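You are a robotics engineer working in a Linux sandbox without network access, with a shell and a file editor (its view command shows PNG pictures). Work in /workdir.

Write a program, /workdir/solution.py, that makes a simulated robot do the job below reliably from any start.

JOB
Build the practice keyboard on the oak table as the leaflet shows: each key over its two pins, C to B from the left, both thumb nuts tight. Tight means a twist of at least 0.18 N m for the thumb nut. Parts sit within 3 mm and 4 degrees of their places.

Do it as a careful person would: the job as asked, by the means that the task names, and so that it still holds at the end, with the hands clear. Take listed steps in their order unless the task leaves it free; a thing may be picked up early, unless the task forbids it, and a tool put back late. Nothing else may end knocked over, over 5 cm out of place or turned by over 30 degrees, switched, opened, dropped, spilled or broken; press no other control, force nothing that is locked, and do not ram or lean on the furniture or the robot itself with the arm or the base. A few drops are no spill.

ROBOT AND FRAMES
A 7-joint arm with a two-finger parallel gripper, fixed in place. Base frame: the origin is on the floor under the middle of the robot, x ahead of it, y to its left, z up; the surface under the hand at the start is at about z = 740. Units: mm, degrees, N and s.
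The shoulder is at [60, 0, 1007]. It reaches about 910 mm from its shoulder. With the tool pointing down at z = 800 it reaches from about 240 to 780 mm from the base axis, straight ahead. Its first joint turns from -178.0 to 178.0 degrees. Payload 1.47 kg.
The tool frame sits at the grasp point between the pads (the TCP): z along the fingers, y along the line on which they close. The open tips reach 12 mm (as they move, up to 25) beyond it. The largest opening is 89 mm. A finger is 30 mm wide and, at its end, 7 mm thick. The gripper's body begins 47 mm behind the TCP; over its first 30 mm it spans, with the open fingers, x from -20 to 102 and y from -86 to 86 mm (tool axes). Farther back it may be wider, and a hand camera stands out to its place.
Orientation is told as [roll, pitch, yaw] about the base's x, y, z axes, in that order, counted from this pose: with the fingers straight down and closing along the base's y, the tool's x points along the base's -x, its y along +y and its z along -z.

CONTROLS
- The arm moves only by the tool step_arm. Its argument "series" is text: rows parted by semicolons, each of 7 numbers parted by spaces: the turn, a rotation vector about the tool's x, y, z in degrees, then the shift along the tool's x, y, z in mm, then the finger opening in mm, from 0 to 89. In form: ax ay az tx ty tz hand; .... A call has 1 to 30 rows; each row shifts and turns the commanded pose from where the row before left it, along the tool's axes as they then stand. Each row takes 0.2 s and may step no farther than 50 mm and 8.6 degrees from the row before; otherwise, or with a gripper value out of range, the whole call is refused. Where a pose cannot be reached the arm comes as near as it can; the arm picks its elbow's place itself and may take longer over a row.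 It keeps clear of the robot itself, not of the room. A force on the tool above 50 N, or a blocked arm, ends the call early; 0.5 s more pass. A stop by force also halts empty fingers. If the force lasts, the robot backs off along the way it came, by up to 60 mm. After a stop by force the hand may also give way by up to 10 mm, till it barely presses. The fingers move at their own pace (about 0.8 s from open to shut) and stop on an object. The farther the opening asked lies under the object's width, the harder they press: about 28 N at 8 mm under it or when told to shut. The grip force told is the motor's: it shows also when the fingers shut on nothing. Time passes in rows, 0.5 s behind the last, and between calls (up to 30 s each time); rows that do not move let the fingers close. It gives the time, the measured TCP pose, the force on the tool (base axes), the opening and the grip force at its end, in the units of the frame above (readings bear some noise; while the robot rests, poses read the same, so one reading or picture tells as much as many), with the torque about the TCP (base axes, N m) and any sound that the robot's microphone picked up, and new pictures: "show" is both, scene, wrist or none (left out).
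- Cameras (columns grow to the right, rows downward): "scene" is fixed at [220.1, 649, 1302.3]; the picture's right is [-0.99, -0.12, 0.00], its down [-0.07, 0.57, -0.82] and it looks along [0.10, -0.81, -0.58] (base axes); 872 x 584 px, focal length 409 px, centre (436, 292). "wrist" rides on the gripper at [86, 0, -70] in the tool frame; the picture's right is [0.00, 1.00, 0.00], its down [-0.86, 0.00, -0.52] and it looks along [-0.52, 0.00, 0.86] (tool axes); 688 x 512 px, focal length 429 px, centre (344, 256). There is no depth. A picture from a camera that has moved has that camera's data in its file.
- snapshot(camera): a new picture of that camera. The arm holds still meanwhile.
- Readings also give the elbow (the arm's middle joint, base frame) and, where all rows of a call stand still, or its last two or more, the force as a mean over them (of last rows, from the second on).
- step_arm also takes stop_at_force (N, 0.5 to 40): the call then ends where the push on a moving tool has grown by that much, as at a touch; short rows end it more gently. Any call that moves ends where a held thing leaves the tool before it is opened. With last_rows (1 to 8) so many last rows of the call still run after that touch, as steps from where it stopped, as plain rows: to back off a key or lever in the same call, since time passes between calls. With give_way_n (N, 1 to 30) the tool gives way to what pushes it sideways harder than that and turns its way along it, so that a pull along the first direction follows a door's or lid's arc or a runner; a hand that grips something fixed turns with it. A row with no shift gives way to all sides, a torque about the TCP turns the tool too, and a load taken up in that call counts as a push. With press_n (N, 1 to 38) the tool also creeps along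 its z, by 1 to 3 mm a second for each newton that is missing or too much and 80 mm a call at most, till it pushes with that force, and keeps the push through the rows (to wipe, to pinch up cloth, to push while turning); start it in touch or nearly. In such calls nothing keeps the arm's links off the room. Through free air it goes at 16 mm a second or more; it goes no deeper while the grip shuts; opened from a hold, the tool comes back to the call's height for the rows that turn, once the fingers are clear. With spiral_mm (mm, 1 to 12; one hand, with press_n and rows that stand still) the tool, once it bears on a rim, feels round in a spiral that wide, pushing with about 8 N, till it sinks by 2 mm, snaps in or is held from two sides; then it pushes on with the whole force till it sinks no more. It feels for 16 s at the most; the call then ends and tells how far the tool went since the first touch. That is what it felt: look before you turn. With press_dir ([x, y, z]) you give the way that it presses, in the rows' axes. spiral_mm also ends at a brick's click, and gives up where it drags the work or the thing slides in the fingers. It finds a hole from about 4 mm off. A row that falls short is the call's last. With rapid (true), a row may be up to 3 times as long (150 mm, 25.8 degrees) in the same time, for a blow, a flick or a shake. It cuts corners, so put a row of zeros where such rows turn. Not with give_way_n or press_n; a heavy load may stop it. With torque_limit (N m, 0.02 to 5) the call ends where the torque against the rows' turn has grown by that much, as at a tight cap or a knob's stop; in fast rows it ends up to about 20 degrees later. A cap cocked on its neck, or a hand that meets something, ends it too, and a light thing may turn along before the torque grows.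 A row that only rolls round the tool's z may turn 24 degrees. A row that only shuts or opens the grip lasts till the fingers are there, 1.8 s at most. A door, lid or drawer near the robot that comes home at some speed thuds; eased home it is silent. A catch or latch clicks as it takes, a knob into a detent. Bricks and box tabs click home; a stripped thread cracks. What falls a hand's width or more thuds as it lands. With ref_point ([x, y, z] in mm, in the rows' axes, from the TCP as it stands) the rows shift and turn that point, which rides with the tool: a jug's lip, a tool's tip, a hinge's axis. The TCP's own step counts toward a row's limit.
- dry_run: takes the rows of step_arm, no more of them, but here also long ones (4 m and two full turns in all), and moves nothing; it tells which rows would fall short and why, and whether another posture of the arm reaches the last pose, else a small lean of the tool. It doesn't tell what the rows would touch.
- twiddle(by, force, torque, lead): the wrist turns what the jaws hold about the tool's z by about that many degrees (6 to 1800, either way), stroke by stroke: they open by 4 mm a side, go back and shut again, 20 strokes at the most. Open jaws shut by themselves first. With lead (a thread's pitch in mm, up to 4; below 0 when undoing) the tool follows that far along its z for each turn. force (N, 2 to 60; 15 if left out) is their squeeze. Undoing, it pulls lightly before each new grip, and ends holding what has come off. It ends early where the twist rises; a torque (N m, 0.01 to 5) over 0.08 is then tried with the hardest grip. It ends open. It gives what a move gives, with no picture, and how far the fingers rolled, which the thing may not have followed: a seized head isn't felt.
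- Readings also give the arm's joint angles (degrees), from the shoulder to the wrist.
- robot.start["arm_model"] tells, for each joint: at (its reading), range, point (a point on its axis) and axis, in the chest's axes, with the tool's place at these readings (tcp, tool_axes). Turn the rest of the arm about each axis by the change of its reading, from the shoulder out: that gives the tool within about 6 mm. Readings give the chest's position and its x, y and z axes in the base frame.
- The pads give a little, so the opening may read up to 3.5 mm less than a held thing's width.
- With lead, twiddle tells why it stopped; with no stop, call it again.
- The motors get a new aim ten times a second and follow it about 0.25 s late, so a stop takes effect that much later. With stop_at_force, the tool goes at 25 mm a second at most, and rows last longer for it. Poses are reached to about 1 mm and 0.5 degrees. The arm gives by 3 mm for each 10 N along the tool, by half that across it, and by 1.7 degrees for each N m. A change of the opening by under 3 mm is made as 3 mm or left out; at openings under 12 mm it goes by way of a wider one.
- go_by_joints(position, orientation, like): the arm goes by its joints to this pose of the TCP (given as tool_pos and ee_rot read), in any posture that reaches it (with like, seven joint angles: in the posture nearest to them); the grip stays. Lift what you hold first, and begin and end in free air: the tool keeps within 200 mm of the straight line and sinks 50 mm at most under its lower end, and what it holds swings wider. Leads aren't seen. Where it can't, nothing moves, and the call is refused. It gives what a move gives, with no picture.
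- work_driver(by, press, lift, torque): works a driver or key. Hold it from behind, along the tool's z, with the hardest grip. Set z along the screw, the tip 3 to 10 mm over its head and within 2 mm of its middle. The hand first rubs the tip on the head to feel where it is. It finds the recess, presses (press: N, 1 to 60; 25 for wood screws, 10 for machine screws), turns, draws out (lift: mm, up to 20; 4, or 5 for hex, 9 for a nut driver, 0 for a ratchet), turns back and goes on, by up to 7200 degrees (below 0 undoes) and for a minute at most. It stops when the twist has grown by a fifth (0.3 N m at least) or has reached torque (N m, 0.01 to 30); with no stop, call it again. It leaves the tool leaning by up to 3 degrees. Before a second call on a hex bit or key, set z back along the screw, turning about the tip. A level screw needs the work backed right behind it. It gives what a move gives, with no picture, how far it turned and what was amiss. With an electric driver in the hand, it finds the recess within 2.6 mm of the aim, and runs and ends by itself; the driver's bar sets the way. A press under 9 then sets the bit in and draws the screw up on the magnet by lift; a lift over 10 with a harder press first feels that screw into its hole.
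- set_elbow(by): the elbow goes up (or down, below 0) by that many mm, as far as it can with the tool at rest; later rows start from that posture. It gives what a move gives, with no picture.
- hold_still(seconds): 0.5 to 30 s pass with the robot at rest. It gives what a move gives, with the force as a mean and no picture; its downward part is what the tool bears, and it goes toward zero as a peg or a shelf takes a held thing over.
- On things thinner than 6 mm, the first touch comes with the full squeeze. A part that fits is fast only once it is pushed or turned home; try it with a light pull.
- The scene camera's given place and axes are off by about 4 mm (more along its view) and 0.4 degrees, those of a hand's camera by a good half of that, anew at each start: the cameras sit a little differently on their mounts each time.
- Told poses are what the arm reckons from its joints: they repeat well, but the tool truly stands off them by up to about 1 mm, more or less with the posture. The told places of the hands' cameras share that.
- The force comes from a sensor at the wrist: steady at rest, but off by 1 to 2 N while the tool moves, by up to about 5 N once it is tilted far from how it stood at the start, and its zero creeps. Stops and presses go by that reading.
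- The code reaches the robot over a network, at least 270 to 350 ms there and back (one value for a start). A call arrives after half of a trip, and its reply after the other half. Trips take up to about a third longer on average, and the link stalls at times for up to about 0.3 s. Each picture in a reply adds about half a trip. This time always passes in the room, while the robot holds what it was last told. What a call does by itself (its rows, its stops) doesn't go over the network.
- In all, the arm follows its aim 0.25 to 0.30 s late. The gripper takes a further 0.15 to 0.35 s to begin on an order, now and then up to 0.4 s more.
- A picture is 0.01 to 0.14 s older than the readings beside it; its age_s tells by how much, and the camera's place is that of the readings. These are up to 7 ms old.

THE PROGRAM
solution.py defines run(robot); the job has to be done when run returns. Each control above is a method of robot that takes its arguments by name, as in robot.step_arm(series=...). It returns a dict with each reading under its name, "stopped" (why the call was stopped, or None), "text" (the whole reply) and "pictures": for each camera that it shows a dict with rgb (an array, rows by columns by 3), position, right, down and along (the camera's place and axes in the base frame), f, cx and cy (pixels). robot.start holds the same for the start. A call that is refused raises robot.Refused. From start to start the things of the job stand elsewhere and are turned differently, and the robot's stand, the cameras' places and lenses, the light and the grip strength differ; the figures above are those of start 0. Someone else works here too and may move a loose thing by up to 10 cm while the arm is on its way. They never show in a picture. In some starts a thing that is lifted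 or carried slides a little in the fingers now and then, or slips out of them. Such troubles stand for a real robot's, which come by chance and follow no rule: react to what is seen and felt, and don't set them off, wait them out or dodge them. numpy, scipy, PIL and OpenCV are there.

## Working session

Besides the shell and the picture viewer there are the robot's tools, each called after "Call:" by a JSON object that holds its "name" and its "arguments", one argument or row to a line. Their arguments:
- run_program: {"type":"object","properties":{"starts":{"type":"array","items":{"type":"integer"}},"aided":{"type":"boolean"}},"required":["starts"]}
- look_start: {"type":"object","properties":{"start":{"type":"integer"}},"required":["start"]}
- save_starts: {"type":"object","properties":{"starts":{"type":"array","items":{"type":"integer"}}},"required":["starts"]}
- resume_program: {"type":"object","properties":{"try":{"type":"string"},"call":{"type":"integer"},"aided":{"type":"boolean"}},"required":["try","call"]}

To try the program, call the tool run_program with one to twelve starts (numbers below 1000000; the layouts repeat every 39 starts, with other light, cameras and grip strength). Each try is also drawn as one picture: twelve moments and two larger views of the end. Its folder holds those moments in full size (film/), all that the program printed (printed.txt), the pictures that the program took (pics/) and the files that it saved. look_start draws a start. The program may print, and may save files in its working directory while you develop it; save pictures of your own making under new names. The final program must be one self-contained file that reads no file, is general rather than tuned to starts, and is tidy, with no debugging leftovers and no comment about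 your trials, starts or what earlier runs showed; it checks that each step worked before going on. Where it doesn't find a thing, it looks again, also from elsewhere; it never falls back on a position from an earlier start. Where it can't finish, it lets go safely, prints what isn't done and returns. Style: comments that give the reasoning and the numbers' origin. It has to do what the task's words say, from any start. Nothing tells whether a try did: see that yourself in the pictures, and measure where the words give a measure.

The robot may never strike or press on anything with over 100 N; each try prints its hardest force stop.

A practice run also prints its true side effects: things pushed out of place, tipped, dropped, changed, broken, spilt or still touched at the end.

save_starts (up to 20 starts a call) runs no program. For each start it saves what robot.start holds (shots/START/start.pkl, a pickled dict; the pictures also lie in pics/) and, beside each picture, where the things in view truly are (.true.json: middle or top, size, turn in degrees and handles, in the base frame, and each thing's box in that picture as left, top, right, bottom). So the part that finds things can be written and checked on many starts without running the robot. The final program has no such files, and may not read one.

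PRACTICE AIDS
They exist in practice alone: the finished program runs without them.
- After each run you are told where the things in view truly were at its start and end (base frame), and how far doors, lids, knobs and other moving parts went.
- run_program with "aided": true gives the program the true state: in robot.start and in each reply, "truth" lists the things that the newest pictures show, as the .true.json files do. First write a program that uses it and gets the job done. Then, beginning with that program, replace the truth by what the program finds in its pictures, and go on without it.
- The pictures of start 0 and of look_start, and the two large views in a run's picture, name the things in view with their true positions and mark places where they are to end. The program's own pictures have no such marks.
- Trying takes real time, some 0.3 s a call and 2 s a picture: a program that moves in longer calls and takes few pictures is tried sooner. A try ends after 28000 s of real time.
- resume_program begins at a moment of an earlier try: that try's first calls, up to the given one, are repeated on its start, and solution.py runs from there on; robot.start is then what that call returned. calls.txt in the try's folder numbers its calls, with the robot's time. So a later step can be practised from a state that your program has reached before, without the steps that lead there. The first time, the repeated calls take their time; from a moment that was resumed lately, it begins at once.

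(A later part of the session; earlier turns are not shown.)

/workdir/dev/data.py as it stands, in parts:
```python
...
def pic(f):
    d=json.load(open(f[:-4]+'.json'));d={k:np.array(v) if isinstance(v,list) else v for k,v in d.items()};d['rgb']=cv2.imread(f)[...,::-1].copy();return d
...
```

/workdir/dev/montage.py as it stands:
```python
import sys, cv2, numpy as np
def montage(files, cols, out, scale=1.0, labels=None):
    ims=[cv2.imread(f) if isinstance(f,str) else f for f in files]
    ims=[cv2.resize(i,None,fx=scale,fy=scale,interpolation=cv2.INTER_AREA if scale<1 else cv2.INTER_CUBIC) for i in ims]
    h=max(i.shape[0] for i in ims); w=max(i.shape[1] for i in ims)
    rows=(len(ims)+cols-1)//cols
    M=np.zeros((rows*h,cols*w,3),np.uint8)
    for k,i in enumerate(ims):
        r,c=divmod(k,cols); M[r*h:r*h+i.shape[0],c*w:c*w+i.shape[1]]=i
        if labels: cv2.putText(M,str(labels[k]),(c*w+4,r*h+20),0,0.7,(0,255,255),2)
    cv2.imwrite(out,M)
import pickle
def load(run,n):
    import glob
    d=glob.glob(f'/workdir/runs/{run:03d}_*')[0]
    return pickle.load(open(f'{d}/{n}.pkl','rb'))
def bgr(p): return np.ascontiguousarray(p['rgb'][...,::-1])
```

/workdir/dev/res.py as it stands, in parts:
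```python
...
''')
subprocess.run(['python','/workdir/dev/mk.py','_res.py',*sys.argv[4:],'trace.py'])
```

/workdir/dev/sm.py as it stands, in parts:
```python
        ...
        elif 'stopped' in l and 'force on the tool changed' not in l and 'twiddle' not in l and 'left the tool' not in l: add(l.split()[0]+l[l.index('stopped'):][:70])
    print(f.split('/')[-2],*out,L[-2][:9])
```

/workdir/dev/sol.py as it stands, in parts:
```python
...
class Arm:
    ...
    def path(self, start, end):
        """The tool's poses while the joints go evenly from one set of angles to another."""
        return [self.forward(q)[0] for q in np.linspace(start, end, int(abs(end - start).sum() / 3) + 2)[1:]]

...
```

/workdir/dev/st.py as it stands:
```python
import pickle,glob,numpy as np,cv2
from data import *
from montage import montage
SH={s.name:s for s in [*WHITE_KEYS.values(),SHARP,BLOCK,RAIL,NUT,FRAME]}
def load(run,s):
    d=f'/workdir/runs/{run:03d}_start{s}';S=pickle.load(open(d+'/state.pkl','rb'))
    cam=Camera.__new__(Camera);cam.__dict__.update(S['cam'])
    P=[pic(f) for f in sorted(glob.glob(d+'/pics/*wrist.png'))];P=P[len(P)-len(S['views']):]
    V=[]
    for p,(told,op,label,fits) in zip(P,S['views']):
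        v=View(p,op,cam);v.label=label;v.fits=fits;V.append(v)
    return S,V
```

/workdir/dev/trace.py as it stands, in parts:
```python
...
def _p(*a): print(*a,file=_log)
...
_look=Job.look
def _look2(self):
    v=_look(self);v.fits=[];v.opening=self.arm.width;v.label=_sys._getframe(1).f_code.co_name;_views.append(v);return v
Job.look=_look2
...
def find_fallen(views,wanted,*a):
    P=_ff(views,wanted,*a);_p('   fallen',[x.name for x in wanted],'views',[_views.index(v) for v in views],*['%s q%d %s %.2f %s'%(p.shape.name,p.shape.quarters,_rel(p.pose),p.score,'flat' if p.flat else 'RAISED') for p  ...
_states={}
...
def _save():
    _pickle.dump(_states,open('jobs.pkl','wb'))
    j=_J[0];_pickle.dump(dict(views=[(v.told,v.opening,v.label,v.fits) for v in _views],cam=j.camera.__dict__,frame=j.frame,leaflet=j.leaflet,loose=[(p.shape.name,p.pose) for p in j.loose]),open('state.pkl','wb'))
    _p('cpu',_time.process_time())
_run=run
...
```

Call:
{"name": "run_program", "arguments": {
  "starts": [45,5,13,16,10,18,20,21,22,23,25,26]
}}

```text
start 45: the program did not end by itself; ended at 523 s after 291 calls; force stops 0; side effects: none; picture: runs/036_start45/film.png
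truly, at the start (base frame, mm): red dot key middle [159.0, 576.0, 749.0], turned -130.0 degrees; orange dot key middle [349.0, 802.0, 749.0], turned -127.0 degrees; yellow dot key middle [51.0, 477.0, 749.0], turned 36.0 degrees; green dot key middle [207.0, 595.0, 749.0], turned 45.0 degrees; blue dot key middle [131.0, 477.0, 749.0], turned 45.0 degrees; purple dot key middle [276.0, 651.0, 749.0], turned 30.0 degrees; pink dot key middle [163.0, 509.0, 749.0], turned 45.0 degrees; sharp key middle [451.0, 50.0, 755.0], turned -137.0 degrees; sharp key middle [487.0, 104.0, 755.0], turned -132.0 degrees; sharp key middle [531.0, 118.0, 755.0], turned -140.0 degrees; sharp key middle [534.0, 168.0, 755.0], turned -134.0 degrees; sharp key middle [592.0, 186.0, 755.0], turned 42.0 degrees; end block middle [628.0, 216.0, 756.0], turned -133.0 degrees; end block middle [697.0, 264.0, 756.0], turned -134.0 degrees; key rail middle [255.0, 291.0, 747.0], turned -43.0 degrees; thumb nut middle [582.0, -1.0, 747.0], turned -16.0 degrees
truly, at the end (base frame, mm): red dot key middle [359.0, 417.0, 778.0], turned -46.0 degrees; orange dot key middle [349.0, 802.0, 749.0], turned -127.0 degrees; yellow dot key middle [392.0, 384.0, 778.0], turned -46.0 degrees; green dot key middle [408.0, 367.0, 778.0], turned -45.0 degrees; blue dot key middle [425.0, 350.0, 778.0], turned -46.0 degrees; purple dot key middle [442.0, 334.0, 778.0], turned -46.0 degrees; pink dot key middle [458.0, 317.0, 778.0], turned -46.0 degrees; sharp key middle [451.0, 50.0, 755.0], turned -137.0 degrees; sharp key middle [487.0, 104.0, 755.0], turned -132.0 degrees; sharp key middle [531.0, 118.0, 755.0], turned -140.0 degrees; sharp key middle [534.0, 168.0, 755.0], turned -134.0 degrees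; sharp key middle [592.0, 186.0, 755.0], turned 42.0 degrees; end block middle [628.0, 216.0, 756.0], turned -133.0 degrees; end block middle [697.0, 264.0, 756.0], turned -134.0 degrees; key rail middle [255.0, 291.0, 747.0], turned -43.0 degrees; thumb nut middle [582.0, -1.0, 747.0], turned -16.0 degrees

start 5: the program ran to its end; ended at 1264 s after 489 calls; force stops 0; side effects: none; picture: runs/036_start5/film.png
truly, at the start (base frame, mm): red dot key middle [469.0, 267.0, 749.0], turned 2.0 degrees; orange dot key middle [638.0, 253.0, 749.0], turned -3.0 degrees; yellow dot key middle [327.0, 278.0, 749.0], turned 0.0 degrees; green dot key middle [523.0, 242.0, 749.0], turned 1.0 degrees; blue dot key middle [380.0, 240.0, 749.0], turned 0.0 degrees; purple dot key middle [590.0, 266.0, 749.0], turned 0.0 degrees; pink dot key middle [425.0, 245.0, 749.0], turned 0.0 degrees; sharp key middle [311.0, -270.0, 755.0], turned -177.0 degrees; sharp key middle [363.0, -293.0, 755.0], turned 177.0 degrees; sharp key middle [421.0, -302.0, 755.0], turned 0.0 degrees; sharp key middle [456.0, -267.0, 755.0], turned -176.0 degrees; sharp key middle [492.0, -276.0, 755.0], turned -180.0 degrees; end block middle [531.0, -298.0, 756.0], turned 180.0 degrees; end block middle [672.0, -301.0, 756.0], turned 165.0 degrees; key rail middle [331.0, -32.0, 747.0], turned -85.0 degrees; thumb nut middle [386.0, -438.0, 747.0], turned -73.0 degrees
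truly, at the end (base frame, mm): red dot key middle [498.0, 40.0, 778.0], turned -91.0 degrees; orange dot key middle [497.0, 16.0, 778.0], turned -91.0 degrees; yellow dot key middle [497.0, -7.0, 778.0], turned -90.0 degrees; green dot key middle [496.0, -30.0, 778.0], turned -91.0 degrees; blue dot key middle [496.0, -54.0, 778.0], turned -91.0 degrees; purple dot key middle [496.0, -78.0, 778.0], turned -91.0 degrees; pink dot key middle [496.0, -101.0, 778.0], turned -90.0 degrees; sharp key middle [522.0, 30.0, 784.0], turned -91.0 degrees; sharp key middle [523.0, 2.0, 784.0], turned -91.0 degrees; sharp key middle [521.0, -39.0, 784.0], turned -91.0 degrees; sharp key middle [521.0, -66.0, 784.0], turned -91.0 degrees; sharp key middle [521.0, -93.0, 784.0], turned -91.0 degrees; end block middle [498.0, 67.0, 773.0], turned -91.0 degrees; end block middle [496.0, -128.0, 773.0], turned -91.0 degrees; key rail middle [506.0, -31.0, 796.0], turned 89.0 degrees; thumb nut middle [507.0, 67.0, 810.0], turned -29.0 degrees
The keyboard is built.

start 13: the program ran to its end; ended at 120 s after 49 calls; force stops 0; side effects: none; picture: runs/036_start13/film.png
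truly, at the start (base frame, mm): red dot key middle [142.0, 619.0, 749.0], turned 48.0 degrees; orange dot key middle [336.0, 805.0, 749.0], turned 155.0 degrees; yellow dot key middle [34.0, 498.0, 749.0], turned 45.0 degrees; green dot key middle [142.0, 688.0, 749.0], turned 47.0 degrees; blue dot key middle [59.0, 547.0, 749.0], turned 44.0 degrees; purple dot key middle [207.0, 698.0, 749.0], turned 42.0 degrees; pink dot key middle [86.0, 606.0, 749.0], turned 47.0 degrees; sharp key middle [394.0, 128.0, 755.0], turned -145.0 degrees; sharp key middle [427.0, 164.0, 755.0], turned -137.0 degrees; sharp key middle [453.0, 195.0, 755.0], turned -130.0 degrees; sharp key middle [485.0, 236.0, 755.0], turned -134.0 degrees; sharp key middle [518.0, 252.0, 755.0], turned -133.0 degrees; end block middle [551.0, 281.0, 756.0], turned -137.0 degrees; end block middle [631.0, 362.0, 756.0], turned -129.0 degrees; key rail middle [225.0, 297.0, 747.0], turned -48.0 degrees; thumb nut middle [525.0, 66.0, 747.0], turned -134.0 degrees
truly, at the end (base frame, mm): red dot key middle [142.0, 619.0, 749.0], turned 48.0 degrees; orange dot key middle [336.0, 805.0, 749.0], turned 155.0 degrees; yellow dot key middle [34.0, 498.0, 749.0], turned 45.0 degrees; green dot key middle [142.0, 688.0, 749.0], turned 47.0 degrees; blue dot key middle [59.0, 547.0, 749.0], turned 44.0 degrees; purple dot key middle [207.0, 698.0, 749.0], turned 42.0 degrees; pink dot key middle [86.0, 606.0, 749.0], turned 47.0 degrees; sharp key middle [394.0, 128.0, 755.0], turned -145.0 degrees; sharp key middle [427.0, 164.0, 755.0], turned -137.0 degrees; sharp key middle [453.0, 195.0, 755.0], turned -130.0 degrees; sharp key middle [485.0, 236.0, 755.0], turned -134.0 degrees; sharp key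 middle [518.0, 252.0, 755.0], turned -133.0 degrees; end block middle [551.0, 281.0, 756.0], turned -137.0 degrees; end block middle [631.0, 362.0, 756.0], turned -129.0 degrees; key rail middle [225.0, 297.0, 747.0], turned -48.0 degrees; thumb nut middle [525.0, 66.0, 747.0], turned -134.0 degrees
Stopped: there is no free way for the hand.  Not fitted: C key, D key, E key, F key, G key, A key, B key, C sharp, D sharp, F sharp, G sharp, A sharp, left end block, right end block, key rail, left thumb nut, right thumb nut

start 16: the program ran to its end; ended at 1217 s after 436 calls; force stops 0; side effects: none; picture: runs/036_start16/film.png
truly, at the start (base frame, mm): red dot key middle [485.0, 326.0, 749.0], turned 1.0 degrees; orange dot key middle [639.0, 345.0, 749.0], turned -2.0 degrees; yellow dot key middle [319.0, 378.0, 749.0], turned 4.0 degrees; green dot key middle [532.0, 351.0, 749.0], turned 0.0 degrees; blue dot key middle [370.0, 374.0, 749.0], turned -1.0 degrees; purple dot key middle [586.0, 346.0, 749.0], turned 3.0 degrees; pink dot key middle [424.0, 391.0, 749.0], turned -2.0 degrees; sharp key middle [299.0, -154.0, 755.0], turned -178.0 degrees; sharp key middle [336.0, -155.0, 755.0], turned -176.0 degrees; sharp key middle [398.0, -192.0, 755.0], turned 169.0 degrees; sharp key middle [454.0, -195.0, 755.0], turned 179.0 degrees; sharp key middle [493.0, -191.0, 755.0], turned 176.0 degrees; end block middle [542.0, -224.0, 756.0], turned -177.0 degrees; end block middle [601.0, -227.0, 756.0], turned 180.0 degrees; key rail middle [313.0, 81.0, 747.0], turned 86.0 degrees; thumb nut middle [307.0, -347.0, 747.0], turned -80.0 degrees
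truly, at the end (base frame, mm): red dot key middle [497.0, 141.0, 778.0], turned -90.0 degrees; orange dot key middle [497.0, 117.0, 778.0], turned -90.0 degrees; yellow dot key middle [497.0, 94.0, 778.0], turned -90.0 degrees; green dot key middle [497.0, 70.0, 778.0], turned -90.0 degrees; blue dot key middle [498.0, 47.0, 778.0], turned -90.0 degrees; purple dot key middle [497.0, 23.0, 778.0], turned -90.0 degrees; pink dot key middle [498.0, 0.0, 778.0], turned -90.0 degrees; sharp key middle [523.0, 131.0, 784.0], turned -90.0 degrees; sharp key middle [523.0, 103.0, 784.0], turned -90.0 degrees; sharp key middle [523.0, 62.0, 784.0], turned -91.0 degrees; sharp key middle [523.0, 35.0, 784.0], turned -91.0 degrees; sharp key middle [523.0, 8.0, 784.0], turned -90.0 degrees; end block middle [498.0, 168.0, 773.0], turned -90.0 degrees; end block middle [498.0, -28.0, 773.0], turned -90.0 degrees; key rail middle [506.0, 70.0, 796.0], turned 90.0 degrees; thumb nut middle [506.0, 168.0, 810.0], turned -22.0 degrees
The keyboard is built.

start 10: the program ran to its end; ended at 1249 s after 487 calls; force stops 0; side effects: none; picture: runs/036_start10/film.png
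truly, at the start (base frame, mm): red dot key middle [180.0, 576.0, 749.0], turned 45.0 degrees; orange dot key middle [299.0, 658.0, 749.0], turned 45.0 degrees; yellow dot key middle [86.0, 430.0, 749.0], turned 44.0 degrees; green dot key middle [241.0, 591.0, 749.0], turned 47.0 degrees; blue dot key middle [113.0, 488.0, 749.0], turned 42.0 degrees; purple dot key middle [261.0, 637.0, 749.0], turned 44.0 degrees; pink dot key middle [148.0, 525.0, 749.0], turned 43.0 degrees; sharp key middle [452.0, 65.0, 755.0], turned -127.0 degrees; sharp key middle [515.0, 82.0, 755.0], turned -136.0 degrees; sharp key middle [524.0, 122.0, 755.0], turned -135.0 degrees; sharp key middle [546.0, 158.0, 755.0], turned -135.0 degrees; sharp key middle [569.0, 201.0, 755.0], turned -145.0 degrees; end block middle [664.0, 194.0, 756.0], turned -134.0 degrees; end block middle [692.0, 259.0, 756.0], turned -136.0 degrees; key rail middle [269.0, 234.0, 747.0], turned -46.0 degrees; thumb nut middle [605.0, -21.0, 747.0], turned 53.0 degrees
truly, at the end (base frame, mm): red dot key middle [359.0, 416.0, 778.0], turned -45.0 degrees; orange dot key middle [376.0, 399.0, 778.0], turned -45.0 degrees; yellow dot key middle [392.0, 383.0, 778.0], turned -45.0 degrees; green dot key middle [408.0, 367.0, 778.0], turned -46.0 degrees; blue dot key middle [425.0, 350.0, 778.0], turned -45.0 degrees; purple dot key middle [442.0, 333.0, 778.0], turned -45.0 degrees; pink dot key middle [459.0, 316.0, 778.0], turned -45.0 degrees; sharp key middle [470.0, 340.0, 784.0], turned -45.0 degrees; sharp key middle [384.0, 427.0, 784.0], turned -45.0 degrees; sharp key middle [403.0, 407.0, 784.0], turned -45.0 degrees; sharp key middle [432.0, 378.0, 784.0], turned -46.0 degrees; sharp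 key middle [451.0, 359.0, 784.0], turned -46.0 degrees; end block middle [340.0, 436.0, 773.0], turned -45.0 degrees; end block middle [478.0, 297.0, 773.0], turned -45.0 degrees; key rail middle [415.0, 373.0, 796.0], turned -45.0 degrees; thumb nut middle [346.0, 442.0, 810.0], turned 86.0 degrees
The keyboard is built.

start 18: the program ran to its end; ended at 1275 s after 500 calls; force stops 0; side effects: none; picture: runs/036_start18/film.png
truly, at the start (base frame, mm): red dot key middle [232.0, 579.0, 749.0], turned 43.0 degrees; orange dot key middle [347.0, 745.0, 749.0], turned 40.0 degrees; yellow dot key middle [129.0, 466.0, 749.0], turned 36.0 degrees; green dot key middle [257.0, 632.0, 749.0], turned 44.0 degrees; blue dot key middle [166.0, 512.0, 749.0], turned 45.0 degrees; purple dot key middle [304.0, 674.0, 749.0], turned 45.0 degrees; pink dot key middle [186.0, 551.0, 749.0], turned 44.0 degrees; sharp key middle [495.0, 91.0, 755.0], turned -126.0 degrees; sharp key middle [523.0, 132.0, 755.0], turned -135.0 degrees; sharp key middle [550.0, 166.0, 755.0], turned -139.0 degrees; sharp key middle [581.0, 194.0, 755.0], turned -134.0 degrees; sharp key middle [615.0, 230.0, 755.0], turned 51.0 degrees; end block middle [688.0, 243.0, 756.0], turned -136.0 degrees; end block middle [745.0, 274.0, 756.0], turned -140.0 degrees; key rail middle [325.0, 264.0, 747.0], turned -51.0 degrees; thumb nut middle [628.0, 7.0, 747.0], turned 156.0 degrees
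truly, at the end (base frame, mm): red dot key middle [394.0, 451.0, 778.0], turned -45.0 degrees; orange dot key middle [411.0, 435.0, 778.0], turned -45.0 degrees; yellow dot key middle [427.0, 418.0, 778.0], turned -45.0 degrees; green dot key middle [444.0, 402.0, 778.0], turned -45.0 degrees; blue dot key middle [460.0, 385.0, 778.0], turned -45.0 degrees; purple dot key middle [477.0, 368.0, 778.0], turned -45.0 degrees; pink dot key middle [494.0, 352.0, 778.0], turned -45.0 degrees; sharp key middle [418.0, 463.0, 784.0], turned -45.0 degrees; sharp key middle [439.0, 443.0, 784.0], turned -45.0 degrees; sharp key middle [468.0, 414.0, 784.0], turned -46.0 degrees; sharp key middle [486.0, 394.0, 784.0], turned -46.0 degrees; sharp key middle [506.0, 375.0, 784.0], turned -45.0 degrees; end block middle [376.0, 471.0, 773.0], turned -45.0 degrees; end block middle [514.0, 332.0, 773.0], turned -45.0 degrees; key rail middle [450.0, 408.0, 796.0], turned 135.0 degrees; thumb nut middle [381.0, 477.0, 810.0], turned -175.0 degrees
The keyboard is built.

start 20: the program ran to its end; ended at 1210 s after 476 calls; force stops 0; side effects: none; picture: runs/036_start20/film.png
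truly, at the start (base frame, mm): red dot key middle [489.0, 236.0, 749.0], turned 1.0 degrees; orange dot key middle [638.0, 233.0, 749.0], turned -2.0 degrees; yellow dot key middle [315.0, 283.0, 749.0], turned 5.0 degrees; green dot key middle [539.0, 245.0, 749.0], turned 0.0 degrees; blue dot key middle [373.0, 235.0, 749.0], turned 4.0 degrees; purple dot key middle [594.0, 239.0, 749.0], turned 1.0 degrees; pink dot key middle [437.0, 302.0, 749.0], turned 176.0 degrees; sharp key middle [317.0, -293.0, 755.0], turned -169.0 degrees; sharp key middle [367.0, -259.0, 755.0], turned 179.0 degrees; sharp key middle [403.0, -269.0, 755.0], turned -179.0 degrees; sharp key middle [451.0, -273.0, 755.0], turned 179.0 degrees; sharp key middle [492.0, -300.0, 755.0], turned -174.0 degrees; end block middle [695.0, -321.0, 756.0], turned 10.0 degrees; end block middle [594.0, -309.0, 756.0], turned 171.0 degrees; key rail middle [304.0, -4.0, 747.0], turned -95.0 degrees; thumb nut middle [307.0, -425.0, 747.0], turned 64.0 degrees
truly, at the end (base frame, mm): red dot key middle [498.0, 41.0, 778.0], turned -90.0 degrees; orange dot key middle [498.0, 18.0, 778.0], turned -90.0 degrees; yellow dot key middle [498.0, -6.0, 778.0], turned -90.0 degrees; green dot key middle [498.0, -29.0, 778.0], turned -90.0 degrees; blue dot key middle [498.0, -52.0, 778.0], turned -90.0 degrees; purple dot key middle [498.0, -76.0, 778.0], turned -90.0 degrees; pink dot key middle [498.0, -100.0, 778.0], turned -90.0 degrees; sharp key middle [523.0, 32.0, 784.0], turned -91.0 degrees; sharp key middle [523.0, 4.0, 784.0], turned -90.0 degrees; sharp key middle [523.0, -38.0, 784.0], turned -91.0 degrees; sharp key middle [523.0, -64.0, 784.0], turned -91.0 degrees; sharp key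 middle [524.0, -91.0, 784.0], turned -90.0 degrees; end block middle [499.0, -127.0, 773.0], turned -90.0 degrees; end block middle [498.0, 69.0, 773.0], turned -90.0 degrees; key rail middle [507.0, -30.0, 796.0], turned 90.0 degrees; thumb nut middle [507.0, 68.0, 810.0], turned 108.0 degrees
The keyboard is built.

start 21: the program ran to its end; ended at 3018 s after 991 calls; force stops 0; side effects: none; picture: runs/036_start21/film.png
truly, at the start (base frame, mm): red dot key middle [501.0, 311.0, 749.0], turned 0.0 degrees; orange dot key middle [671.0, 293.0, 749.0], turned -9.0 degrees; yellow dot key middle [331.0, 284.0, 749.0], turned 3.0 degrees; green dot key middle [544.0, 308.0, 749.0], turned 0.0 degrees; blue dot key middle [384.0, 312.0, 749.0], turned 0.0 degrees; purple dot key middle [613.0, 283.0, 749.0], turned -1.0 degrees; pink dot key middle [436.0, 361.0, 749.0], turned -174.0 degrees; sharp key middle [313.0, -295.0, 755.0], turned -175.0 degrees; sharp key middle [363.0, -213.0, 755.0], turned -173.0 degrees; sharp key middle [421.0, -237.0, 755.0], turned -180.0 degrees; sharp key middle [449.0, -226.0, 755.0], turned -180.0 degrees; sharp key middle [487.0, -225.0, 755.0], turned 176.0 degrees; end block middle [539.0, -242.0, 756.0], turned -178.0 degrees; end block middle [672.0, -233.0, 756.0], turned -141.0 degrees; key rail middle [315.0, 32.0, 747.0], turned -94.0 degrees; thumb nut middle [372.0, -352.0, 747.0], turned 66.0 degrees
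truly, at the end (base frame, mm): red dot key middle [498.0, 91.0, 778.0], turned -90.0 degrees; orange dot key middle [671.0, 293.0, 749.0], turned -9.0 degrees; yellow dot key middle [329.0, 284.0, 749.0], turned 3.0 degrees; green dot key middle [498.0, 21.0, 778.0], turned -90.0 degrees; blue dot key middle [498.0, -3.0, 778.0], turned -90.0 degrees; purple dot key middle [613.0, 283.0, 749.0], turned -1.0 degrees; pink dot key middle [498.0, -50.0, 778.0], turned -90.0 degrees; sharp key middle [384.0, 381.0, 755.0], turned -180.0 degrees; sharp key middle [363.0, -213.0, 755.0], turned -173.0 degrees; sharp key middle [421.0, -237.0, 755.0], turned -180.0 degrees; sharp key middle [449.0, -226.0, 755.0], turned -180.0 degrees; sharp key middle [487.0, -225.0, 755.0], turned 176.0 degrees; end block middle [539.0, -242.0, 756.0], turned -178.0 degrees; end block middle [672.0, -233.0, 756.0], turned -141.0 degrees; key rail middle [383.0, 311.0, 768.0], turned -90.0 degrees; thumb nut middle [372.0, -352.0, 747.0], turned 66.0 degrees
Stopped: no D key lies ready.  Not fitted: D key, E key, A key, C sharp, D sharp, F sharp, G sharp, A sharp, left end block, right end block, key rail, left thumb nut, right thumb nut

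start 22: the program ran to its end; ended at 1496 s after 570 calls; force stops 0; side effects: none; picture: runs/036_start22/film.png
truly, at the start (base frame, mm): red dot key middle [468.0, 301.0, 749.0], turned -3.0 degrees; orange dot key middle [682.0, 247.0, 749.0], turned 3.0 degrees; yellow dot key middle [303.0, 322.0, 749.0], turned 0.0 degrees; green dot key middle [524.0, 276.0, 749.0], turned 4.0 degrees; blue dot key middle [367.0, 323.0, 749.0], turned -7.0 degrees; purple dot key middle [621.0, 297.0, 749.0], turned -2.0 degrees; pink dot key middle [421.0, 296.0, 749.0], turned 0.0 degrees; sharp key middle [316.0, -233.0, 755.0], turned -177.0 degrees; sharp key middle [362.0, -211.0, 755.0], turned -178.0 degrees; sharp key middle [415.0, -225.0, 755.0], turned 177.0 degrees; sharp key middle [461.0, -262.0, 755.0], turned -176.0 degrees; sharp key middle [492.0, -226.0, 755.0], turned -180.0 degrees; end block middle [551.0, -285.0, 756.0], turned 178.0 degrees; end block middle [675.0, -192.0, 756.0], turned 174.0 degrees; key rail middle [325.0, 2.0, 747.0], turned -87.0 degrees; thumb nut middle [344.0, -370.0, 747.0], turned 95.0 degrees
truly, at the end (base frame, mm): red dot key middle [497.0, 90.0, 778.0], turned -90.0 degrees; orange dot key middle [497.0, 67.0, 778.0], turned -90.0 degrees; yellow dot key middle [498.0, 43.0, 778.0], turned -90.0 degrees; green dot key middle [498.0, 20.0, 778.0], turned -90.0 degrees; blue dot key middle [497.0, -3.0, 778.0], turned -90.0 degrees; purple dot key middle [498.0, -27.0, 778.0], turned -90.0 degrees; pink dot key middle [498.0, -50.0, 778.0], turned -90.0 degrees; sharp key middle [523.0, -42.0, 784.0], turned -90.0 degrees; sharp key middle [523.0, 81.0, 784.0], turned -91.0 degrees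; sharp key middle [524.0, 53.0, 784.0], turned -90.0 degrees; sharp key middle [523.0, 12.0, 784.0], turned -91.0 degrees; sharp key middle [523.0, -15.0, 784.0], turned -91.0 degrees; end block middle [497.0, 117.0, 773.0], turned -90.0 degrees; end block middle [498.0, -78.0, 773.0], turned -90.0 degrees; key rail middle [507.0, 21.0, 796.0], turned 90.0 degrees; thumb nut middle [506.0, 118.0, 810.0], turned 135.0 degrees
The keyboard is built.

start 23: the program ran to its end; ended at 1210 s after 473 calls; force stops 0; side effects: none; picture: runs/036_start23/film.png
truly, at the start (base frame, mm): red dot key middle [214.0, 555.0, 749.0], turned 46.0 degrees; orange dot key middle [313.0, 680.0, 749.0], turned 49.0 degrees; yellow dot key middle [99.0, 410.0, 749.0], turned -130.0 degrees; green dot key middle [274.0, 560.0, 749.0], turned 45.0 degrees; blue dot key middle [146.0, 466.0, 749.0], turned 47.0 degrees; purple dot key middle [314.0, 606.0, 749.0], turned 45.0 degrees; pink dot key middle [213.0, 477.0, 749.0], turned 51.0 degrees; sharp key middle [500.0, 7.0, 755.0], turned -127.0 degrees; sharp key middle [538.0, 47.0, 755.0], turned -139.0 degrees; sharp key middle [544.0, 105.0, 755.0], turned -132.0 degrees; sharp key middle [577.0, 122.0, 755.0], turned -136.0 degrees; sharp key middle [636.0, 122.0, 755.0], turned -130.0 degrees; end block middle [711.0, 157.0, 756.0], turned -144.0 degrees; end block middle [742.0, 261.0, 756.0], turned -140.0 degrees; key rail middle [327.0, 185.0, 747.0], turned -48.0 degrees; thumb nut middle [608.0, -84.0, 747.0], turned -133.0 degrees
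truly, at the end (base frame, mm): red dot key middle [394.0, 380.0, 778.0], turned -45.0 degrees; orange dot key middle [410.0, 364.0, 778.0], turned -45.0 degrees; yellow dot key middle [427.0, 347.0, 778.0], turned -45.0 degrees; green dot key middle [443.0, 331.0, 778.0], turned -45.0 degrees; blue dot key middle [460.0, 314.0, 778.0], turned -45.0 degrees; purple dot key middle [477.0, 298.0, 778.0], turned -46.0 degrees; pink dot key middle [494.0, 280.0, 778.0], turned -45.0 degrees; sharp key middle [418.0, 392.0, 784.0], turned -46.0 degrees; sharp key middle [438.0, 372.0, 784.0], turned -45.0 degrees; sharp key middle [468.0, 343.0, 784.0], turned -46.0 degrees; sharp key middle [487.0, 323.0, 784.0], turned -46.0 degrees; sharp key middle [505.0, 305.0, 784.0], turned -45.0 degrees; end block middle [375.0, 400.0, 773.0], turned -46.0 degrees; end block middle [514.0, 261.0, 773.0], turned -44.0 degrees; key rail middle [451.0, 337.0, 796.0], turned -45.0 degrees; thumb nut middle [381.0, 406.0, 810.0], turned -104.0 degrees
The keyboard is built.

start 25: the program ran to its end; ended at 1194 s after 476 calls; force stops 0; side effects: none; picture: runs/036_start25/film.png
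truly, at the start (base frame, mm): red dot key middle [486.0, 400.0, 749.0], turned -174.0 degrees; orange dot key middle [660.0, 375.0, 749.0], turned 5.0 degrees; yellow dot key middle [297.0, 348.0, 749.0], turned 6.0 degrees; green dot key middle [539.0, 345.0, 749.0], turned 0.0 degrees; blue dot key middle [368.0, 393.0, 749.0], turned 8.0 degrees; purple dot key middle [581.0, 381.0, 749.0], turned -1.0 degrees; pink dot key middle [432.0, 347.0, 749.0], turned 1.0 degrees; sharp key middle [314.0, -174.0, 755.0], turned -180.0 degrees; sharp key middle [353.0, -165.0, 755.0], turned -179.0 degrees; sharp key middle [406.0, -219.0, 755.0], turned 173.0 degrees; sharp key middle [462.0, -184.0, 755.0], turned 179.0 degrees; sharp key middle [512.0, -195.0, 755.0], turned 180.0 degrees; end block middle [552.0, -230.0, 756.0], turned 179.0 degrees; end block middle [636.0, -202.0, 756.0], turned -166.0 degrees; key rail middle [308.0, 95.0, 747.0], turned -91.0 degrees; thumb nut middle [326.0, -313.0, 747.0], turned 77.0 degrees
truly, at the end (base frame, mm): red dot key middle [498.0, 141.0, 778.0], turned -90.0 degrees; orange dot key middle [498.0, 117.0, 778.0], turned -90.0 degrees; yellow dot key middle [498.0, 93.0, 778.0], turned -90.0 degrees; green dot key middle [497.0, 70.0, 778.0], turned -90.0 degrees; blue dot key middle [497.0, 46.0, 778.0], turned -90.0 degrees; purple dot key middle [497.0, 23.0, 778.0], turned -90.0 degrees; pink dot key middle [498.0, -1.0, 778.0], turned -90.0 degrees; sharp key middle [523.0, 131.0, 784.0], turned -89.0 degrees; sharp key middle [523.0, 103.0, 784.0], turned -89.0 degrees; sharp key middle [523.0, 62.0, 784.0], turned -91.0 degrees; sharp key middle [523.0, 35.0, 784.0], turned -91.0 degrees; sharp key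 middle [523.0, 8.0, 784.0], turned -90.0 degrees; end block middle [497.0, 168.0, 773.0], turned -90.0 degrees; end block middle [498.0, -27.0, 773.0], turned -90.0 degrees; key rail middle [507.0, 70.0, 796.0], turned -90.0 degrees; thumb nut middle [506.0, 168.0, 810.0], turned 130.0 degrees
The keyboard is built.

start 26: the program did not end by itself; ended at 542 s after 314 calls; force stops 0; side effects: none; picture: runs/036_start26/film.png
truly, at the start (base frame, mm): red dot key middle [487.0, 388.0, 749.0], turned 4.0 degrees; orange dot key middle [711.0, 477.0, 749.0], turned 177.0 degrees; yellow dot key middle [308.0, 392.0, 749.0], turned -12.0 degrees; green dot key middle [542.0, 400.0, 749.0], turned 0.0 degrees; blue dot key middle [379.0, 412.0, 749.0], turned -2.0 degrees; purple dot key middle [595.0, 430.0, 749.0], turned 4.0 degrees; pink dot key middle [429.0, 393.0, 749.0], turned 2.0 degrees; sharp key middle [283.0, -55.0, 755.0], turned -177.0 degrees; sharp key middle [334.0, -158.0, 755.0], turned 171.0 degrees; sharp key middle [401.0, -120.0, 755.0], turned 170.0 degrees; sharp key middle [452.0, -118.0, 755.0], turned 179.0 degrees; sharp key middle [498.0, -117.0, 755.0], turned -177.0 degrees; end block middle [548.0, -166.0, 756.0], turned -178.0 degrees; end block middle [625.0, -137.0, 756.0], turned 178.0 degrees; key rail middle [326.0, 123.0, 747.0], turned -88.0 degrees; thumb nut middle [359.0, -302.0, 747.0], turned 86.0 degrees
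truly, at the end (base frame, mm): red dot key middle [498.0, 191.0, 778.0], turned -90.0 degrees; orange dot key middle [711.0, 477.0, 749.0], turned 177.0 degrees; yellow dot key middle [498.0, 143.0, 778.0], turned -90.0 degrees; green dot key middle [498.0, 120.0, 778.0], turned -90.0 degrees; blue dot key middle [498.0, 97.0, 778.0], turned -90.0 degrees; purple dot key middle [498.0, 73.0, 778.0], turned -90.0 degrees; pink dot key middle [499.0, 49.0, 778.0], turned -90.0 degrees; sharp key middle [283.0, -55.0, 755.0], turned -177.0 degrees; sharp key middle [334.0, -158.0, 755.0], turned 171.0 degrees; sharp key middle [401.0, -120.0, 755.0], turned 170.0 degrees; sharp key middle [452.0, -118.0, 755.0], turned 179.0 degrees; sharp key middle [498.0, -117.0, 755.0], turned -177.0 degrees; end block middle [548.0, -166.0, 756.0], turned -178.0 degrees; end block middle [625.0, -137.0, 756.0], turned 178.0 degrees; key rail middle [326.0, 123.0, 747.0], turned -88.0 degrees; thumb nut middle [359.0, -302.0, 747.0], turned 86.0 degrees
```

```bash
cd /workdir/dev; python sm.py 36 | cut -c1-700
```

```text
036_start10 | : p17 | C#: !held thing left tool travel! p9 F[sharpq1f] | A#: p5 cpu 62.74
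036_start13 | : p16 F[] !there is no free way for hand travel<overlook<look_round! cpu 33.73
036_start16 | : p17 | left: s cpu 48.56
036_start18 | : p17 | G: x | A: p2 | D: p1 | left: s | right: p3 s | key rail: s cpu 54.73
036_start20 | : p17 | F#: !held thing left tool move<lift! p7 | left: !fingers met something at end block close_on<take! p4 s | right: s | right nut: s cpu 77.19
036_start21 | : p6 F[sharpq2f] p5 F[sharpq0f] | C: !no C key lies ready fetch! p5 F[] p4 F[sharpq2f,sharpq3R] !no C key lies ready fetch! p4 F[] p5 F[D keyq0f,B keyq1R] | D: !D key is not where it was take! p5 F[] p6 F[sharpq2f,C keyq1R,sharpq3R] !no D key lies ready fetch! p5 F[] p9 F[key rq0f,E keyq1R,G keyq2f] | E: !E key cannot be reached shift! p1 F[B keyq0f] | B: !B key is not where it was take! p7 F[] p4 F[] | E: !E key cannot be reached shift! p5 F[] p10 F[D keyq2f] | F: x | A: !no A key lies ready fetch! p4 F[B keyq1R] p5 F[sharpq2f] !no A key lies ready fetch! p9 F[E keyq2R] p6 F[sharpq0f] | B: p1 F[B keyq1R] !B key is not in fingers close_on<take<shift! p2 F[] p8 F[C keyq3R] | C: 
036_start22 | : p17 | G: !held thing left tool move<lift! p3 | C#: !held thing left tool travel! p5 F[] p9 F[sharpq3R] p7 F[sharpq3f] | A#: p5 | left: s | right: s | key rail: s | left nut: s cpu 92.58
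036_start23 | : p17 | D: p1 | left: s | right: p3 s | left nut: s cpu 53.96
036_start25 | : p17 | C#: !held thing left tool move<lift! p8 | A#: !held thing left tool move<lift! p6 | right: s | right nut: s cpu 52.65
036_start26 | : p17 | D: !there is no free way for hand travel<take<shift! p10 !there is no free way for hand travel<take<shift! p8 p10 !there is no free way for hand travel<take<shift! p7 p11 !there is no free way for hand travel<take<shift! p8 p10 !there is no free way for hand travel<take<shift! p9 p10 #314 t542
036_start45 | : p16 F[D keyq1R] | D: !D key cannot be reached shift! p10 !D key cannot be reached shift! p6 p10 !D key cannot be reached shift! p3 p10 F[D keyq1R] !D key cannot be reached shift! p6 p10 F[] !no D key lies ready fetch! p9 F[] p10    parts 
036_start5 | : p17 | D: !D key is not in fingers close_on<take! p5 F[D keyq3f] p1 | right: s | key rail: s | right nut: s cpu 54.21
```

```bash
cd /workdir/runs; for s in 45 26; do cat 036_start$s/printed.txt | tail -5; tail -3 036_start$s/trace.txt | cut -c1-200; tail -2 036_start$s/calls.txt; ls -la --time-style=full-iso 036_start$s | head -12; ls 036_start$s/pics | wc -l; done; ls 036_start21/pics | wc -l; tail -1 036_start21/trace.txt; ls -la --time-style=full-iso 036_start21/trace.txt 036_start13/trace.txt; nproc; free -g | head -2
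```

```text
#290 t522  travel<overlook<look_round (-423.95 -280.10 265.12 | -68.59 -22.20 0.20) F -0.9 0.7 0.2 M -0.1 -0.12 0.0 w 88.8 0.1 q -15 -60 -6 161 -8 56 6
#291 snapshot look<overlook<look_round view 87
   parts 10 key(256,291,-43)0.96 sha(451,50,-47)0.91 sha(487,104,-42)0.91 sha(592,186,132)0.90 end(628,217,-43)0.90 sha(531,118,-50)0.89 end(697,264,-44)0.84 sha(534,168,-44)0.82 thu(665,45,0)0.94 thu
283 522.4 s step_arm
284 522.9 s snapshot
total 1988
drwxr-xr-x  4 agent agent    4096 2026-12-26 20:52:14.853792260 +0000 .
drwxr-xr-x 81 agent agent    4096 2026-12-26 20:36:32.021752493 +0000 ..
-rw-r--r--  1 agent agent    6105 1970-01-01 00:00:00.000000000 +0000 calls.txt
drwxr-xr-x  2 agent agent    4096 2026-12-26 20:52:14.829792259 +0000 film
-rw-r--r--  1 agent agent 1872883 1970-01-01 00:00:00.000000000 +0000 film.png
drwxr-xr-x  2 agent agent   12288 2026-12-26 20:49:36.229785570 +0000 pics
-rw-r--r--  1 agent agent       0 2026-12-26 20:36:32.113752497 +0000 printed.txt
-rw-r--r--  1 agent agent   78640 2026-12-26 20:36:31.535447753 +0000 solution.py
-rw-r--r--  1 agent agent   39989 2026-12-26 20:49:39.313785700 +0000 trace.txt
180
   parts 10 end(548,-166,-88)0.99 sha(334,-158,-99)0.93 sha(402,-120,-100)0.92 sha(498,-117,-86)0.88 end(625,-136,-92)0.85 key(326,123,-89)0.84 sha(452,-118,-91)0.81 sha(283,-55,-87)0.70 thu(359,-302,
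== D key at call 313
#314 t542  grip<travel<take (-297.88 -356.20 264.81 | -55.23 -22.00 -0.10) F -0.1 0.8 -0.2 M -0.13 -0.02 -0.01 w 49.9 0.0 q -21 -66 -25 159 -33 65 28
299 536.2 s snapshot
300 541.6 s step_arm
total 2096
drwxr-xr-x  4 agent agent    4096 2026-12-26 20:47:46.181780928 +0000 .
drwxr-xr-x 81 agent agent    4096 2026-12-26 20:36:32.021752493 +0000 ..
-rw-r--r--  1 agent agent    6401 1970-01-01 00:00:00.000000000 +0000 calls.txt
drwxr-xr-x  2 agent agent    4096 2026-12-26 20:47:44.321780850 +0000 film
-rw-r--r--  1 agent agent 1980241 1970-01-01 00:00:00.000000000 +0000 film.png
drwxr-xr-x  2 agent agent   12288 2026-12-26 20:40:28.700827857 +0000 pics
-rw-r--r--  1 agent agent       0 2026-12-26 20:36:04.345751326 +0000 printed.txt
-rw-r--r--  1 agent agent   78640 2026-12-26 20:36:03.984695597 +0000 solution.py
-rw-r--r--  1 agent agent   43197 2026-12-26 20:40:33.553762681 +0000 trace.txt
180
676
cpu 1644.253067195
-rw-r--r-- 1 agent agent   6210 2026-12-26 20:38:12.495139925 +0000 036_start13/trace.txt
-rw-r--r-- 1 agent agent 136496 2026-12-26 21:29:41.342205109 +0000 036_start21/trace.txt
2
               total        used        free      shared  buff/cache   available
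Mem:               3           0           3           0           0           3
```

```bash
cd /workdir/dev; dmesg 2>/dev/null | tail -3; cat /sys/fs/cgroup/memory.events 2>/dev/null; python - <<'EOF'
s=open('trace.py').read()
s=s.replace("v=_look(self);v.fits=[];v.opening=self.arm.width;v.label=_sys._getframe(1).f_code.co_name;_views.append(v);return v",
"v=_look(self);v.fits=[];v.index=len(_views);_views.append((v.told,self.arm.width,_sys._getframe(1).f_code.co_name,v.fits));return v")
s=s.replace("[_views.index(v) for v in views]","[v.index for v in views]").replace("views=[(v.told,v.opening,v.label,v.fits) for v in _views]","views=_views")
s=s.replace("_p('cpu',_time.process_time())","import resource;_p('cpu %.0f'%_time.process_time(),'mem',resource.getrusage(0).ru_maxrss//1024)")
open('trace.py','w').write(s)
s=open('st.py').read()
s=s.replace("def load(run,s):","def load(run,s,first=0,last=None):").replace("P=[pic(f) for f in sorted(glob.glob(d+'/pics/*wrist.png'))];P=P[len(P)-len(S['views']):]","P=sorted(glob.glob(d+'/pics/*wrist.png'),key=lambda f:int(f.split('/')[-1].split('_')[0]));P=[pic(f) for f in P[len(P)-len(S['views']):][first:last]]").replace("zip(P,S['views'])","zip(P,S['views'][first:last])")
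open('st.py','w').write(s)
EOF
sed -i 's/L\[-2\]\[:9\]/L[-2][:18]/' sm.py
python - <<'EOF'
import sys;sys.path.insert(0,'/workdir/dev')
from st import *
S,V=load(36,21,0,14)
I=[V[k].image.astype(np.uint8)[...,::-1] for k in (0,6,7,8)]
cv2.imwrite('/workdir/view/a.png',cv2.resize(np.vstack([np.hstack(I[:2]),np.hstack(I[2:])]),None,fx=.85,fy=.85))
EOF
grep -m3 "parts\|mount" ../runs/036_start21/trace.txt
```

```text
   mount [-0.57  1.26  3.1 ] [-0.155  0.124  0.092]
   parts 6 end(671,-234,-51)1.00 sha(420,-238,-90)0.94 key(315,31,86)0.89 end(539,-243,-88)0.82 thu(372,-352,0)1.00 thu(482,-383,0)0.96
   parts 5 key(315,31,86)0.89 end(671,-233,-51)0.89 end(539,-242,-88)0.88 thu(372,-352,0)1.00 thu(482,-383,-0)0.99
```

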